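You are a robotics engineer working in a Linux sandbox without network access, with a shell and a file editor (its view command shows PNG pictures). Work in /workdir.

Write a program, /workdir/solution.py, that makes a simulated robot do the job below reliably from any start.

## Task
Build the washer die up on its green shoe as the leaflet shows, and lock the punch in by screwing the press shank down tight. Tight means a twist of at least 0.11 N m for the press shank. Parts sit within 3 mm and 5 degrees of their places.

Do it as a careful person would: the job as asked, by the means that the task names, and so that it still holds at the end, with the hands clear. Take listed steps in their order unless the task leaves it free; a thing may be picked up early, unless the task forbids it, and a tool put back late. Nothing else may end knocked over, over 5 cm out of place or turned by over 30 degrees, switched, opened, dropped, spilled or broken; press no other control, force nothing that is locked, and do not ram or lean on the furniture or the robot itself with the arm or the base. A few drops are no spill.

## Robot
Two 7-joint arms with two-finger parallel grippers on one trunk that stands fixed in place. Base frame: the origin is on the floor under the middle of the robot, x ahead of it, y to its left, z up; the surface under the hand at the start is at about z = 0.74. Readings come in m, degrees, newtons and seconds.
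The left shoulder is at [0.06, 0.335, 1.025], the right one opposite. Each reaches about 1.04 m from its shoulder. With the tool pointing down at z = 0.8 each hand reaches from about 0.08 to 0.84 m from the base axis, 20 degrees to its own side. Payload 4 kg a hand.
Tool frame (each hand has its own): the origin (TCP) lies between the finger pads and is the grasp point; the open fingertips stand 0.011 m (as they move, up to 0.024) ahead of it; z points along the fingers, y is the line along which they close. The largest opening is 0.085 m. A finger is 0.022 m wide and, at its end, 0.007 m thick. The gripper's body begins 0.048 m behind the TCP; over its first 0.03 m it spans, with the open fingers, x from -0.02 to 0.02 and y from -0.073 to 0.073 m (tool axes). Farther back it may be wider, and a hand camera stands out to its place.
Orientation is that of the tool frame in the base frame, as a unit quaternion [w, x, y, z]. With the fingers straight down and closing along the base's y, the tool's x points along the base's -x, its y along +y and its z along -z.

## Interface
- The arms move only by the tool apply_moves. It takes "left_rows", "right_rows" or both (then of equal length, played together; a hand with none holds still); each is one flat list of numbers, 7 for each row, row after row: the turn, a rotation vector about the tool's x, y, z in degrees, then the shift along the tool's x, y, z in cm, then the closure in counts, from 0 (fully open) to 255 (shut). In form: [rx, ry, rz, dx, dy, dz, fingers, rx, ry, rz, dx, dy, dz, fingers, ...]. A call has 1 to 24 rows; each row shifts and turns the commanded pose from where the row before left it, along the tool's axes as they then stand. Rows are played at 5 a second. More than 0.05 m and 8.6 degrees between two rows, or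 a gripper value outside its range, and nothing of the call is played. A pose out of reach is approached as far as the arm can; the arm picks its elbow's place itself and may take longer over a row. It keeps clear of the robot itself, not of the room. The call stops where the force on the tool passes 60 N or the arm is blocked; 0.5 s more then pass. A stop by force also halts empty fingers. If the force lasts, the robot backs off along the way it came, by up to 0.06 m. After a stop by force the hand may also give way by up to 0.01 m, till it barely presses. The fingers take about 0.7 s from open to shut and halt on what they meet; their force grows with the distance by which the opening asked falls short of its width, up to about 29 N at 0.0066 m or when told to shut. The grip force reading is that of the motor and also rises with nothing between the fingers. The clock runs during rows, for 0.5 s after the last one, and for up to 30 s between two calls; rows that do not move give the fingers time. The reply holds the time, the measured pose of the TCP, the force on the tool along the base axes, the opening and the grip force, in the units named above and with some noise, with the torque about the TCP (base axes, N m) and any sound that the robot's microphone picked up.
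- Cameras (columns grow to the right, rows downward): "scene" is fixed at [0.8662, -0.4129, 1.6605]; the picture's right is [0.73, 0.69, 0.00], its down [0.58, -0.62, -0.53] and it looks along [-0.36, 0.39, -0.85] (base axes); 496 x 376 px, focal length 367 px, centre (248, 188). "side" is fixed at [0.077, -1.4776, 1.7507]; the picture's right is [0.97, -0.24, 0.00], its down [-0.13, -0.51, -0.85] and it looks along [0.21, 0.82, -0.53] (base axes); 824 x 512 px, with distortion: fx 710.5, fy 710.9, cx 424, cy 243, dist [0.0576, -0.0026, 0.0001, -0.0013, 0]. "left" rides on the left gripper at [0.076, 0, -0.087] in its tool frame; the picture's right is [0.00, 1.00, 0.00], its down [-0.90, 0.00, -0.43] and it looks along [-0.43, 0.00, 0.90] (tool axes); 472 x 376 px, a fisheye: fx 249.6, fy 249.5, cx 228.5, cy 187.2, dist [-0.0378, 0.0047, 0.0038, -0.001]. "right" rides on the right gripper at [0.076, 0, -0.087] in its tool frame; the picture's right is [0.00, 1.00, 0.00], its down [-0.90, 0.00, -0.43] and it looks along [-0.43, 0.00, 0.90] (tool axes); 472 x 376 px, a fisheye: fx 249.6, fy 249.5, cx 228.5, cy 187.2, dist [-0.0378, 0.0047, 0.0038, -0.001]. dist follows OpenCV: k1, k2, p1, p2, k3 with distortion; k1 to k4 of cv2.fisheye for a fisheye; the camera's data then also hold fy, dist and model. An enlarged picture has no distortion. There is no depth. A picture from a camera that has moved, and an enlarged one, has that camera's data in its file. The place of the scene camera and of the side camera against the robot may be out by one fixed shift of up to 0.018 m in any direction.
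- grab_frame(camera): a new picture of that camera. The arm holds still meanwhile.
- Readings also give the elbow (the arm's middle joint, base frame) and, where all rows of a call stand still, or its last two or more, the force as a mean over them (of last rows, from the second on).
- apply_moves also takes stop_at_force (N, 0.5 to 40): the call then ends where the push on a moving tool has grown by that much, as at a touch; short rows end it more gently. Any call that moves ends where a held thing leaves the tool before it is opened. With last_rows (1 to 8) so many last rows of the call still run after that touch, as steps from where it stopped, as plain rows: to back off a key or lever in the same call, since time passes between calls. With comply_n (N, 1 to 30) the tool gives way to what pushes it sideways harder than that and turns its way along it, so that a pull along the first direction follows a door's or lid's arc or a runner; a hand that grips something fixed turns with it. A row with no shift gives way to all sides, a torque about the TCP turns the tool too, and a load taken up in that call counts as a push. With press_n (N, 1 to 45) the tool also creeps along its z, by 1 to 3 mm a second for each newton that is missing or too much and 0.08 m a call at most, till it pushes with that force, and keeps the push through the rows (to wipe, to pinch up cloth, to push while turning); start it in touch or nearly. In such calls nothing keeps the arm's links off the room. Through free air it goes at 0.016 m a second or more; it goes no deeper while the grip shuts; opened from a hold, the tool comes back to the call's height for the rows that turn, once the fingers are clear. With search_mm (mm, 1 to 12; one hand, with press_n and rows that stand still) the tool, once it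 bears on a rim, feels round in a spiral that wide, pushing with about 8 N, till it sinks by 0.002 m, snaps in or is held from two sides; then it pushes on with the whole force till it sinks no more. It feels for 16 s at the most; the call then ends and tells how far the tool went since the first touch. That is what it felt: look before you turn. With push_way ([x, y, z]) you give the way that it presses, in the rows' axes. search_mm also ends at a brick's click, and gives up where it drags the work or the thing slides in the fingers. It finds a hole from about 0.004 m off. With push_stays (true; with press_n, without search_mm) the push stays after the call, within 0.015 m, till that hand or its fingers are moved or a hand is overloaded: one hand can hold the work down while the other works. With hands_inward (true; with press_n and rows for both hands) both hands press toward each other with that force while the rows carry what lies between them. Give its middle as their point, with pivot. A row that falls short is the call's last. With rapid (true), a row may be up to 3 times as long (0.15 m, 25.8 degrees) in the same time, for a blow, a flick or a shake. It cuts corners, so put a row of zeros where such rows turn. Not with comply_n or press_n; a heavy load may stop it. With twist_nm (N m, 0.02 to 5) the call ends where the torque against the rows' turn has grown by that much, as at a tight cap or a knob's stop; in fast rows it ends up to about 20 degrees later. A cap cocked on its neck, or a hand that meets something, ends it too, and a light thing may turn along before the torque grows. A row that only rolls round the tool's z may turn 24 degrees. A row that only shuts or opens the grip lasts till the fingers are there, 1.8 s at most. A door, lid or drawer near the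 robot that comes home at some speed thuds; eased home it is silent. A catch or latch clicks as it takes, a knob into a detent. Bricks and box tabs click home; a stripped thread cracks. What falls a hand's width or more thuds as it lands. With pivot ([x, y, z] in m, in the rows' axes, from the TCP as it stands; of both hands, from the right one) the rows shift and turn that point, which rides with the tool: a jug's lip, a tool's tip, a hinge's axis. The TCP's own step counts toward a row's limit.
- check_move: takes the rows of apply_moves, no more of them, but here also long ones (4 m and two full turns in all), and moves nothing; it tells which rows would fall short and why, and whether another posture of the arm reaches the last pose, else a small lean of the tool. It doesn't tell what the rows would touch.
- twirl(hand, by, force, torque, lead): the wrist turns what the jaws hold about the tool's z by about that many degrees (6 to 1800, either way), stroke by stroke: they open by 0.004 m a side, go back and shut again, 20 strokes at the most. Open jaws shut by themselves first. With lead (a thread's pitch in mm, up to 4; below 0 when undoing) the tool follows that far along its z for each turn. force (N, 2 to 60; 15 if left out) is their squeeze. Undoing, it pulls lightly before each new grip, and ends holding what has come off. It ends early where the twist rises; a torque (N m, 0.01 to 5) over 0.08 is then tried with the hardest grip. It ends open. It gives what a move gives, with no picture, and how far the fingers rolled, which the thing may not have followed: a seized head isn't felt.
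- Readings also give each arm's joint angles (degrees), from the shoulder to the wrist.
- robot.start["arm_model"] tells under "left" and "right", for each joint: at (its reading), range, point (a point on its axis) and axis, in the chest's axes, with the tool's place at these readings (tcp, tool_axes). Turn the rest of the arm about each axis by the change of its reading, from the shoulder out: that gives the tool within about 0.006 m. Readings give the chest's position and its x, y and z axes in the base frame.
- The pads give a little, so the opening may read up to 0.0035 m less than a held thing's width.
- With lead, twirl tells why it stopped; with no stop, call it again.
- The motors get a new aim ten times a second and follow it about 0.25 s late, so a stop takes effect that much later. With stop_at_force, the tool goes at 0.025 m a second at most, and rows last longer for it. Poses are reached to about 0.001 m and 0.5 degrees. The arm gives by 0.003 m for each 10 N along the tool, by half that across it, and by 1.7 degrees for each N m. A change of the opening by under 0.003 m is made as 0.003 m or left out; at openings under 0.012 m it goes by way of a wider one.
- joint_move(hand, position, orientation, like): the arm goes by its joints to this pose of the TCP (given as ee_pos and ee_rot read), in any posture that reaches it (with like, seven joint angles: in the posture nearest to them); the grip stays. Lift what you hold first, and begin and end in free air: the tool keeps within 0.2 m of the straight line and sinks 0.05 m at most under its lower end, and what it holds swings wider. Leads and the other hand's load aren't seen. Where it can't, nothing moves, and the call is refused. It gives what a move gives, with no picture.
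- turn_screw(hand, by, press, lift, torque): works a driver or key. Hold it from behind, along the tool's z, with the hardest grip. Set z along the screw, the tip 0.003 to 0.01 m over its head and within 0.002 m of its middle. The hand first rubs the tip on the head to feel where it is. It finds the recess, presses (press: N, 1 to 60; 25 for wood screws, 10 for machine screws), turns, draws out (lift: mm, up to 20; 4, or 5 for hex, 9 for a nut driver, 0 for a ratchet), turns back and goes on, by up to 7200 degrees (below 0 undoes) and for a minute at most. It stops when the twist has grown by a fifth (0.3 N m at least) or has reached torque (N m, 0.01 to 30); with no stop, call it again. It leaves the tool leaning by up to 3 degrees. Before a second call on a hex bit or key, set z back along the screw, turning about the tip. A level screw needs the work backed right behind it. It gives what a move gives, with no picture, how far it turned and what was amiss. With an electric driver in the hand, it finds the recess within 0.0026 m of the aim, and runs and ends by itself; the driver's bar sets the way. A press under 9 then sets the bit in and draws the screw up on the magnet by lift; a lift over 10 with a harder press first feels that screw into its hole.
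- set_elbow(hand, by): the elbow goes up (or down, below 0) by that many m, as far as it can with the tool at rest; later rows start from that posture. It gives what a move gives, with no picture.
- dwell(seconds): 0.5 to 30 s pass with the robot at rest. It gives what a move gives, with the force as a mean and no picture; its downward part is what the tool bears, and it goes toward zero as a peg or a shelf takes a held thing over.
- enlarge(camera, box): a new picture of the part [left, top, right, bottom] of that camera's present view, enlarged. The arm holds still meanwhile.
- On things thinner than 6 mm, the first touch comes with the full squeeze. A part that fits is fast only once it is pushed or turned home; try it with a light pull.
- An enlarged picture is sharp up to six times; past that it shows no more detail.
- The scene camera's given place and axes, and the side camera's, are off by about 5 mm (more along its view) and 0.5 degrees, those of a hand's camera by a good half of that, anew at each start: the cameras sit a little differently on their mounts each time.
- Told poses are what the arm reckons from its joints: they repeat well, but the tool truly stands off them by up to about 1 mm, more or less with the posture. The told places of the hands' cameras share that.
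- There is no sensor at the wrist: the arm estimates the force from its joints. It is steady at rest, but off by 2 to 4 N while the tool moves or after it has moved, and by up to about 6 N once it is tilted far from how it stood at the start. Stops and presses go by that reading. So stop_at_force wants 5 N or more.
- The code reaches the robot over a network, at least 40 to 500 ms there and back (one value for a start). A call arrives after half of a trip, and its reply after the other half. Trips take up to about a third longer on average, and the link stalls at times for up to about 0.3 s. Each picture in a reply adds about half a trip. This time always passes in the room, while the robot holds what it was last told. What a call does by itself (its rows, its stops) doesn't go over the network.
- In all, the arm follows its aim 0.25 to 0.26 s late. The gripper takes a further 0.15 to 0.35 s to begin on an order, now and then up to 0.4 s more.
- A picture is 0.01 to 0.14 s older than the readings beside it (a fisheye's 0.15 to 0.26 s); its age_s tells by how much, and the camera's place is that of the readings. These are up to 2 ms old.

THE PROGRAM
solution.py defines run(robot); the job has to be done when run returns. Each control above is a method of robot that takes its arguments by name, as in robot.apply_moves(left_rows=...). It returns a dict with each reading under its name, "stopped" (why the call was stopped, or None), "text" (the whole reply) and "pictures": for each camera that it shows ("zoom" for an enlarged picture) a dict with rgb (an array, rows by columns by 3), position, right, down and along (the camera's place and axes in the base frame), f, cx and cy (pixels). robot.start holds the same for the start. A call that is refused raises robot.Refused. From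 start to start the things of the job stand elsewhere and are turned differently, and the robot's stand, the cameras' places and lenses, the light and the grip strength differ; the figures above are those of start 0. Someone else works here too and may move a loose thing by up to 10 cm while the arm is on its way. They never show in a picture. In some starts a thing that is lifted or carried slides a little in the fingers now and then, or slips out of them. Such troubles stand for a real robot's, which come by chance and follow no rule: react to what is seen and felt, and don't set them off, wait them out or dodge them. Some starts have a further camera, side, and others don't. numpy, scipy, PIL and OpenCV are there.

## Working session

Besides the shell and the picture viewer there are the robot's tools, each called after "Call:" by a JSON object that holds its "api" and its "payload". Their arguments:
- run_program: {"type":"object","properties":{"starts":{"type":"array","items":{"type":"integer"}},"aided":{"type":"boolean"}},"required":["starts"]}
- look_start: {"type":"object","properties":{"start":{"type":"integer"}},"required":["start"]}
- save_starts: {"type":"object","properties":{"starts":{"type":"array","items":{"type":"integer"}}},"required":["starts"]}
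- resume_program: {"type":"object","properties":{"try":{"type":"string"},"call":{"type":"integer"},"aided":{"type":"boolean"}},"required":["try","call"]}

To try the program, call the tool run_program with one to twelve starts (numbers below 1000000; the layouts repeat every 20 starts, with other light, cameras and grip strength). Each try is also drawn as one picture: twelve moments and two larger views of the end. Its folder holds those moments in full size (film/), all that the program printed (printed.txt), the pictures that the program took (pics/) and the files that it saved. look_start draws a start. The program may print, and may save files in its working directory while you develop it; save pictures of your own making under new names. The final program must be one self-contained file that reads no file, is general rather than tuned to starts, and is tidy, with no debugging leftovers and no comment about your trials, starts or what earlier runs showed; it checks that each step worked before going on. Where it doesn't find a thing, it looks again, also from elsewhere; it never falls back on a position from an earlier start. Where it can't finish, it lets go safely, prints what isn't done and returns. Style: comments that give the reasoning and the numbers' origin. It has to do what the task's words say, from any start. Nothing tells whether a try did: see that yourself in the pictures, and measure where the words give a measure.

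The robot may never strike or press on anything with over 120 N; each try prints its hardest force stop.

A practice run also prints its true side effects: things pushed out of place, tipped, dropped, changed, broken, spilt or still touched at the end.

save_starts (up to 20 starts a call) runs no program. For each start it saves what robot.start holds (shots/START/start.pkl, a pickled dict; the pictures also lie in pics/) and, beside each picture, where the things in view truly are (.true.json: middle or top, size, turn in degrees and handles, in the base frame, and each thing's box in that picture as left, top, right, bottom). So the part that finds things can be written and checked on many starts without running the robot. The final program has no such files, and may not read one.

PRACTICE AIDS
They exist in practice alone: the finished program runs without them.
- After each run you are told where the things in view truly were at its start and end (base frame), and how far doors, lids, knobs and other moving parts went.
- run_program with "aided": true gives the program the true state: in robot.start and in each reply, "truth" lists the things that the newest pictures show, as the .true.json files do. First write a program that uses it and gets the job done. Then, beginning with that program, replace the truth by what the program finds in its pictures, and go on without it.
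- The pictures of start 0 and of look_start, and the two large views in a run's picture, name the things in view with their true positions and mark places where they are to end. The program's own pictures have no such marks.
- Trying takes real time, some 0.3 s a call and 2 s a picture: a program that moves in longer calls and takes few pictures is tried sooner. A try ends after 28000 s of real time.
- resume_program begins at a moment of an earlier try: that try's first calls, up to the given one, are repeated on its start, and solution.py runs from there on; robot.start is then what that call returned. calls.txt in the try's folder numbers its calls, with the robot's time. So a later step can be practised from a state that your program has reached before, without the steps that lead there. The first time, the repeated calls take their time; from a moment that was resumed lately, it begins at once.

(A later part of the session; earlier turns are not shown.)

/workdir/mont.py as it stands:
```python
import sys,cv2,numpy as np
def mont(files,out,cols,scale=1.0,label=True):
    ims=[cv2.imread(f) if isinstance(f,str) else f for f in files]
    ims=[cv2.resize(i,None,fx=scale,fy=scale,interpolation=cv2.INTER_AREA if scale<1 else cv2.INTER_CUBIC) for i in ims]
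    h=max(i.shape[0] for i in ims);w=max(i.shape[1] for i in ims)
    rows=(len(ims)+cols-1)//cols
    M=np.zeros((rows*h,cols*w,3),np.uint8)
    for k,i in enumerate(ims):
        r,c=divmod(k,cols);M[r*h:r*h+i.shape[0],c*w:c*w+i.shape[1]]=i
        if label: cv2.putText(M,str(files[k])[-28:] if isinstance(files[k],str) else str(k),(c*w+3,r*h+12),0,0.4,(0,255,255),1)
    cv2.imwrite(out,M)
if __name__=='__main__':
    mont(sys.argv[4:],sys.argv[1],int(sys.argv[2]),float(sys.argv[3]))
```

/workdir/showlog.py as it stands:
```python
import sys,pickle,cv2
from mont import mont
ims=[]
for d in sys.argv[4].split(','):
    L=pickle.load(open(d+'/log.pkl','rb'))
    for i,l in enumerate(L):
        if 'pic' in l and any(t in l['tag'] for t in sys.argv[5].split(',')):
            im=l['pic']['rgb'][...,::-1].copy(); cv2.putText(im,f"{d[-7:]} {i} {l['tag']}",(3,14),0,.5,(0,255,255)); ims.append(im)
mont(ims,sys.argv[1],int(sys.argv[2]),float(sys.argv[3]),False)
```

Call:
{"api": "run_program", "payload": {"starts": [30,31,32,33,34,35,36,38,39], "aided": true}}

```text
start 30: the program ran to its end; ended at 124 s after 93 calls; force stops 0; side effects: none; picture: runs/006_start30/film.png
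truly, at the start (base frame, m): guide pillar middle [0.514, 0.285, 0.801], turned -105.0 degrees; die spring middle [0.607, 0.137, 0.756], turned -128.0 degrees; guide pillar middle [0.492, 0.2, 0.801], turned -105.0 degrees; die spring middle [0.346, -0.048, 0.756], turned 82.0 degrees; die ring middle [0.295, 0.128, 0.75], turned -66.0 degrees; stripper plate middle [0.368, -0.32, 0.768], turned -62.0 degrees; punch plate middle [0.432, -0.286, 0.774], turned -62.0 degrees; piercing punch middle [0.578, -0.045, 0.774], turned 154.0 degrees; press shank middle [0.419, -0.115, 0.758], turned 3.0 degrees; pillar holder middle [0.439, 0.259, 0.76], turned -105.0 degrees; washer die leaflet middle [0.775, 0.296, 0.873], turned -89.0 degrees; plate holder middle [0.432, -0.286, 0.762], turned -62.0 degrees
truly, at the end (base frame, m): guide pillar middle [0.514, 0.285, 0.801], turned -105.0 degrees; die spring middle [0.607, 0.137, 0.756], turned -128.0 degrees; guide pillar middle [0.492, 0.2, 0.801], turned -105.0 degrees; die spring middle [0.346, -0.048, 0.756], turned 82.0 degrees; die ring middle [0.295, 0.128, 0.75], turned -66.0 degrees; stripper plate middle [0.368, -0.32, 0.768], turned -62.0 degrees; punch plate middle [0.432, -0.286, 0.774], turned -62.0 degrees; piercing punch middle [0.578, -0.045, 0.774], turned 154.0 degrees; press shank middle [0.419, -0.115, 0.758], turned 3.0 degrees; pillar holder middle [0.439, 0.259, 0.76], turned -105.0 degrees; plate holder middle [0.432, -0.286, 0.762], turned -62.0 degrees
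shoe [ 0.48456842 -0.00789868  0.765     ]

start 31: the program ran to its end; ended at 137 s after 93 calls; force stops 0; side effects: none; picture: runs/006_start31/film.png
truly, at the start (base frame, m): guide pillar middle [0.515, 0.395, 0.801], turned -66.0 degrees; die spring middle [0.476, 0.315, 0.77], turned -151.0 degrees; guide pillar middle [0.551, 0.315, 0.801], turned -66.0 degrees; die spring middle [0.485, 0.047, 0.756], turned -117.0 degrees; die ring middle [0.261, 0.133, 0.75], turned -178.0 degrees; stripper plate middle [0.295, -0.141, 0.768], turned -101.0 degrees; punch plate middle [0.366, -0.155, 0.774], turned -101.0 degrees; piercing punch middle [0.599, -0.252, 0.774], turned -70.0 degrees; press shank middle [0.411, -0.264, 0.762], turned -100.0 degrees; plate holder middle [0.366, -0.155, 0.762], turned -101.0 degrees; pillar holder middle [0.473, 0.328, 0.76], turned -66.0 degrees; washer die leaflet middle [0.751, 0.179, 0.873], turned -76.0 degrees
truly, at the end (base frame, m): guide pillar middle [0.515, 0.395, 0.801], turned -66.0 degrees; die spring middle [0.476, 0.315, 0.77], turned -151.0 degrees; guide pillar middle [0.551, 0.315, 0.801], turned -66.0 degrees; die spring middle [0.485, 0.047, 0.756], turned -117.0 degrees; die ring middle [0.261, 0.133, 0.75], turned -178.0 degrees; stripper plate middle [0.295, -0.141, 0.768], turned -101.0 degrees; punch plate middle [0.366, -0.155, 0.774], turned -101.0 degrees; piercing punch middle [0.599, -0.252, 0.774], turned -70.0 degrees; press shank middle [0.411, -0.264, 0.762], turned -100.0 degrees; pillar holder middle [0.473, 0.328, 0.76], turned -66.0 degrees; plate holder middle [0.366, -0.155, 0.762], turned -101.0 degrees
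shoe [0.42139754 0.04779822 0.765     ]

start 32: the program ran to its end; ended at 138 s after 93 calls; force stops 0; side effects: none; picture: runs/006_start32/film.png
truly, at the start (base frame, m): guide pillar middle [0.611, 0.269, 0.801], turned -97.0 degrees; die spring middle [0.334, 0.033, 0.756], turned -175.0 degrees; guide pillar middle [0.6, 0.182, 0.801], turned -97.0 degrees; die spring middle [0.308, 0.081, 0.756], turned -166.0 degrees; die ring middle [0.571, 0.054, 0.75], turned 54.0 degrees; stripper plate middle [0.347, -0.234, 0.768], turned -68.0 degrees; punch plate middle [0.414, -0.207, 0.774], turned -68.0 degrees; piercing punch middle [0.525, -0.049, 0.774], turned -168.0 degrees; press shank middle [0.593, -0.192, 0.758], turned -84.0 degrees; plate holder middle [0.414, -0.207, 0.762], turned -68.0 degrees; pillar holder middle [0.54, 0.233, 0.76], turned -97.0 degrees
truly, at the end (base frame, m): guide pillar middle [0.611, 0.269, 0.801], turned -97.0 degrees; die spring middle [0.334, 0.033, 0.756], turned -175.0 degrees; guide pillar middle [0.6, 0.182, 0.801], turned -97.0 degrees; die spring middle [0.308, 0.081, 0.756], turned -166.0 degrees; die ring middle [0.571, 0.054, 0.75], turned 54.0 degrees; stripper plate middle [0.347, -0.234, 0.768], turned -68.0 degrees; punch plate middle [0.414, -0.207, 0.774], turned -68.0 degrees; piercing punch middle [0.525, -0.049, 0.774], turned -168.0 degrees; press shank middle [0.593, -0.192, 0.758], turned -84.0 degrees; pillar holder middle [0.54, 0.233, 0.76], turned -97.0 degrees; plate holder middle [0.414, -0.207, 0.762], turned -68.0 degrees
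shoe [0.48123034 0.04380628 0.765     ]

start 33: the program ran to its end; ended at 147 s after 93 calls; force stops 0; side effects: none; picture: runs/006_start33/film.png
truly, at the start (base frame, m): guide pillar middle [0.407, 0.229, 0.801], turned -79.0 degrees; die spring middle [0.589, 0.087, 0.756], turned 70.0 degrees; guide pillar middle [0.424, 0.143, 0.801], turned -79.0 degrees; die spring middle [0.262, 0.044, 0.756], turned -86.0 degrees; die ring middle [0.559, 0.167, 0.75], turned -124.0 degrees; stripper plate middle [0.327, -0.306, 0.768], turned -90.0 degrees; punch plate middle [0.399, -0.306, 0.774], turned -90.0 degrees; piercing punch middle [0.539, -0.194, 0.774], turned -179.0 degrees; press shank middle [0.523, -0.271, 0.758], turned 92.0 degrees; plate holder middle [0.399, -0.306, 0.762], turned -90.0 degrees; pillar holder middle [0.351, 0.174, 0.76], turned -79.0 degrees; washer die leaflet middle [0.756, 0.123, 0.873], turned -89.0 degrees
truly, at the end (base frame, m): guide pillar middle [0.407, 0.229, 0.801], turned -79.0 degrees; die spring middle [0.589, 0.087, 0.756], turned 70.0 degrees; guide pillar middle [0.424, 0.143, 0.801], turned -79.0 degrees; die spring middle [0.262, 0.044, 0.756], turned -86.0 degrees; die ring middle [0.559, 0.167, 0.75], turned -124.0 degrees; stripper plate middle [0.327, -0.306, 0.768], turned -90.0 degrees; punch plate middle [0.399, -0.306, 0.774], turned -90.0 degrees; piercing punch middle [0.539, -0.194, 0.774], turned -179.0 degrees; press shank middle [0.523, -0.271, 0.758], turned 92.0 degrees; plate holder middle [0.399, -0.306, 0.762], turned -90.0 degrees; pillar holder middle [0.351, 0.174, 0.76], turned -79.0 degrees
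shoe [ 0.42080462 -0.04813903  0.765     ]

start 34: the program ran to its end; ended at 146 s after 93 calls; force stops 0; side effects: none; picture: runs/006_start34/film.png
truly, at the start (base frame, m): guide pillar middle [0.416, 0.158, 0.801], turned -94.0 degrees; die spring middle [0.533, 0.223, 0.756], turned 75.0 degrees; guide pillar middle [0.409, 0.071, 0.801], turned -94.0 degrees; die spring middle [0.263, -0.135, 0.756], turned 11.0 degrees; die ring middle [0.478, 0.001, 0.755], turned -72.0 degrees; stripper plate middle [0.314, -0.357, 0.768], turned -90.0 degrees; punch plate middle [0.386, -0.357, 0.774], turned -90.0 degrees; piercing punch middle [0.52, -0.371, 0.774], turned 103.0 degrees; press shank middle [0.526, -0.49, 0.758], turned -32.0 degrees; plate holder middle [0.386, -0.357, 0.762], turned -90.0 degrees; washer die leaflet middle [0.799, 0.041, 0.873], turned -96.0 degrees; pillar holder middle [0.346, 0.119, 0.76], turned -94.0 degrees
truly, at the end (base frame, m): guide pillar middle [0.416, 0.158, 0.801], turned -94.0 degrees; die spring middle [0.533, 0.223, 0.756], turned 75.0 degrees; guide pillar middle [0.409, 0.071, 0.801], turned -94.0 degrees; die spring middle [0.263, -0.135, 0.756], turned 11.0 degrees; die ring middle [0.478, 0.001, 0.755], turned -72.0 degrees; stripper plate middle [0.314, -0.357, 0.768], turned -90.0 degrees; punch plate middle [0.386, -0.357, 0.774], turned -90.0 degrees; piercing punch middle [0.52, -0.371, 0.774], turned 103.0 degrees; press shank middle [0.526, -0.49, 0.758], turned -32.0 degrees; plate holder middle [0.386, -0.357, 0.762], turned -90.0 degrees; pillar holder middle [0.346, 0.119, 0.76], turned -94.0 degrees
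shoe [ 0.42540598 -0.10309028  0.765     ]

start 35: the program ran to its end; ended at 109 s after 93 calls; force stops 0; side effects: none; picture: runs/006_start35/film.png
truly, at the start (base frame, m): guide pillar middle [0.556, 0.252, 0.801], turned -95.0 degrees; die spring middle [0.65, 0.243, 0.756], turned -34.0 degrees; guide pillar middle [0.548, 0.164, 0.801], turned -95.0 degrees; die spring middle [0.644, -0.086, 0.756], turned -153.0 degrees; die ring middle [0.6, 0.064, 0.75], turned -28.0 degrees; stripper plate middle [0.404, -0.226, 0.768], turned -112.0 degrees; punch plate middle [0.47, -0.253, 0.774], turned -112.0 degrees; piercing punch middle [0.75, -0.235, 0.774], turned -1.0 degrees; press shank middle [0.646, -0.401, 0.758], turned 154.0 degrees; plate holder middle [0.47, -0.253, 0.762], turned -112.0 degrees; pillar holder middle [0.486, 0.213, 0.76], turned -95.0 degrees; washer die leaflet middle [0.857, 0.177, 0.873], turned -72.0 degrees
truly, at the end (base frame, m): guide pillar middle [0.556, 0.252, 0.801], turned -95.0 degrees; die spring middle [0.65, 0.243, 0.756], turned -34.0 degrees; guide pillar middle [0.548, 0.164, 0.801], turned -95.0 degrees; die spring middle [0.644, -0.086, 0.756], turned -153.0 degrees; die ring middle [0.6, 0.064, 0.75], turned -28.0 degrees; stripper plate middle [0.404, -0.226, 0.768], turned -112.0 degrees; punch plate middle [0.47, -0.253, 0.774], turned -112.0 degrees; piercing punch middle [0.75, -0.235, 0.774], turned -1.0 degrees; press shank middle [0.646, -0.401, 0.758], turned 154.0 degrees; plate holder middle [0.47, -0.253, 0.762], turned -112.0 degrees; pillar holder middle [0.486, 0.213, 0.76], turned -95.0 degrees
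shoe [ 0.51767155 -0.05765326  0.765     ]

start 36: the program ran to its end; ended at 122 s after 93 calls; force stops 0; side effects: none; picture: runs/006_start36/film.png
truly, at the start (base frame, m): guide pillar middle [0.694, 0.11, 0.801], turned -128.0 degrees; die spring middle [0.446, -0.108, 0.756], turned 170.0 degrees; guide pillar middle [0.64, 0.041, 0.801], turned -128.0 degrees; die spring middle [0.385, 0.005, 0.756], turned 125.0 degrees; die ring middle [0.623, 0.183, 0.764], turned 88.0 degrees; stripper plate middle [0.44, -0.224, 0.768], turned -128.0 degrees; punch plate middle [0.497, -0.268, 0.774], turned -128.0 degrees; piercing punch middle [0.646, -0.09, 0.774], turned 18.0 degrees; press shank middle [0.585, -0.207, 0.758], turned 174.0 degrees; plate holder middle [0.497, -0.268, 0.762], turned -128.0 degrees; pillar holder middle [0.615, 0.117, 0.76], turned -128.0 degrees
truly, at the end (base frame, m): guide pillar middle [0.694, 0.11, 0.801], turned -128.0 degrees; die spring middle [0.446, -0.108, 0.756], turned 170.0 degrees; guide pillar middle [0.64, 0.041, 0.801], turned -128.0 degrees; die spring middle [0.385, 0.005, 0.756], turned 125.0 degrees; die ring middle [0.623, 0.183, 0.764], turned 88.0 degrees; stripper plate middle [0.44, -0.224, 0.768], turned -128.0 degrees; punch plate middle [0.497, -0.268, 0.774], turned -128.0 degrees; piercing punch middle [0.646, -0.09, 0.774], turned 18.0 degrees; press shank middle [0.585, -0.207, 0.758], turned 174.0 degrees; plate holder middle [0.497, -0.268, 0.762], turned -128.0 degrees
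shoe [ 0.52393716 -0.04293571  0.765     ]

start 38: the program ran to its end; ended at 121 s after 93 calls; force stops 0; side effects: none; picture: runs/006_start38/film.png
truly, at the start (base frame, m): guide pillar middle [0.536, 0.224, 0.801], turned -120.0 degrees; die spring middle [0.559, 0.082, 0.756], turned -99.0 degrees; guide pillar middle [0.493, 0.147, 0.801], turned -120.0 degrees; die spring middle [0.504, 0.09, 0.756], turned 171.0 degrees; die ring middle [0.261, 0.078, 0.75], turned -142.0 degrees; stripper plate middle [0.311, -0.22, 0.768], turned -120.0 degrees; punch plate middle [0.373, -0.256, 0.774], turned -120.0 degrees; piercing punch middle [0.489, -0.129, 0.748], turned -130.0 degrees; press shank middle [0.569, -0.142, 0.758], turned -116.0 degrees; pillar holder middle [0.457, 0.218, 0.76], turned -120.0 degrees; plate holder middle [0.373, -0.256, 0.762], turned -120.0 degrees; washer die leaflet middle [0.759, 0.273, 0.873], turned -101.0 degrees
truly, at the end (base frame, m): guide pillar middle [0.536, 0.224, 0.801], turned -120.0 degrees; die spring middle [0.559, 0.082, 0.756], turned -99.0 degrees; guide pillar middle [0.493, 0.147, 0.801], turned -120.0 degrees; die spring middle [0.504, 0.09, 0.756], turned 171.0 degrees; die ring middle [0.261, 0.078, 0.75], turned -142.0 degrees; stripper plate middle [0.311, -0.22, 0.768], turned -120.0 degrees; punch plate middle [0.373, -0.256, 0.774], turned -120.0 degrees; piercing punch middle [0.489, -0.129, 0.748], turned -130.0 degrees; press shank middle [0.569, -0.142, 0.758], turned -116.0 degrees; plate holder middle [0.373, -0.256, 0.762], turned -120.0 degrees; pillar holder middle [0.457, 0.218, 0.76], turned -120.0 degrees
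shoe [0.42419695 0.00259914 0.765     ]

start 39: the program ran to its end; ended at 117 s after 93 calls; force stops 0; side effects: none; picture: runs/006_start39/film.png
truly, at the start (base frame, m): guide pillar middle [0.6, 0.175, 0.801], turned -99.0 degrees; die spring middle [0.351, 0.005, 0.756], turned -25.0 degrees; guide pillar middle [0.586, 0.088, 0.801], turned -99.0 degrees; die spring middle [0.636, -0.066, 0.756], turned -46.0 degrees; die ring middle [0.681, 0.131, 0.75], turned 53.0 degrees; stripper plate middle [0.438, -0.337, 0.768], turned -83.0 degrees; punch plate middle [0.51, -0.328, 0.774], turned -83.0 degrees; piercing punch middle [0.549, -0.211, 0.774], turned 8.0 degrees; press shank middle [0.648, -0.375, 0.758], turned -148.0 degrees; pillar holder middle [0.528, 0.142, 0.76], turned -99.0 degrees; plate holder middle [0.51, -0.328, 0.762], turned -83.0 degrees; washer die leaflet middle [0.859, 0.237, 0.873], turned -95.0 degrees
truly, at the end (base frame, m): guide pillar middle [0.6, 0.175, 0.801], turned -99.0 degrees; die spring middle [0.351, 0.005, 0.756], turned -25.0 degrees; guide pillar middle [0.586, 0.088, 0.801], turned -99.0 degrees; die spring middle [0.636, -0.066, 0.756], turned -46.0 degrees; die ring middle [0.681, 0.131, 0.75], turned 53.0 degrees; stripper plate middle [0.438, -0.337, 0.768], turned -83.0 degrees; punch plate middle [0.51, -0.328, 0.774], turned -83.0 degrees; piercing punch middle [0.549, -0.211, 0.774], turned 8.0 degrees; press shank middle [0.648, -0.375, 0.758], turned -148.0 degrees; plate holder middle [0.51, -0.328, 0.762], turned -83.0 degrees; pillar holder middle [0.528, 0.142, 0.76], turned -99.0 degrees
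shoe [ 0.51794378 -0.0476566   0.765     ]
```

```bash
cd /workdir; python3 showlog.py v/a.png 5 0.8 runs/005_start23 shoe,fingers; python3 - <<'E'
import pickle,cv2
from mont import mont
ims=[]
for d,n in (('005_start24','shank'),('006_start31','shank'),('006_start38','punch'),('006_start31','spring'),('006_start36','ring')):
    L=pickle.load(open('runs/'+d+'/log.pkl','rb'))
    ims+=[l['pic']['rgb'][...,::-1].copy() for l in L if n in l['tag']][:2]
mont(ims,'v/b.png',5,0.8)
E
```

```text
(no output)
```

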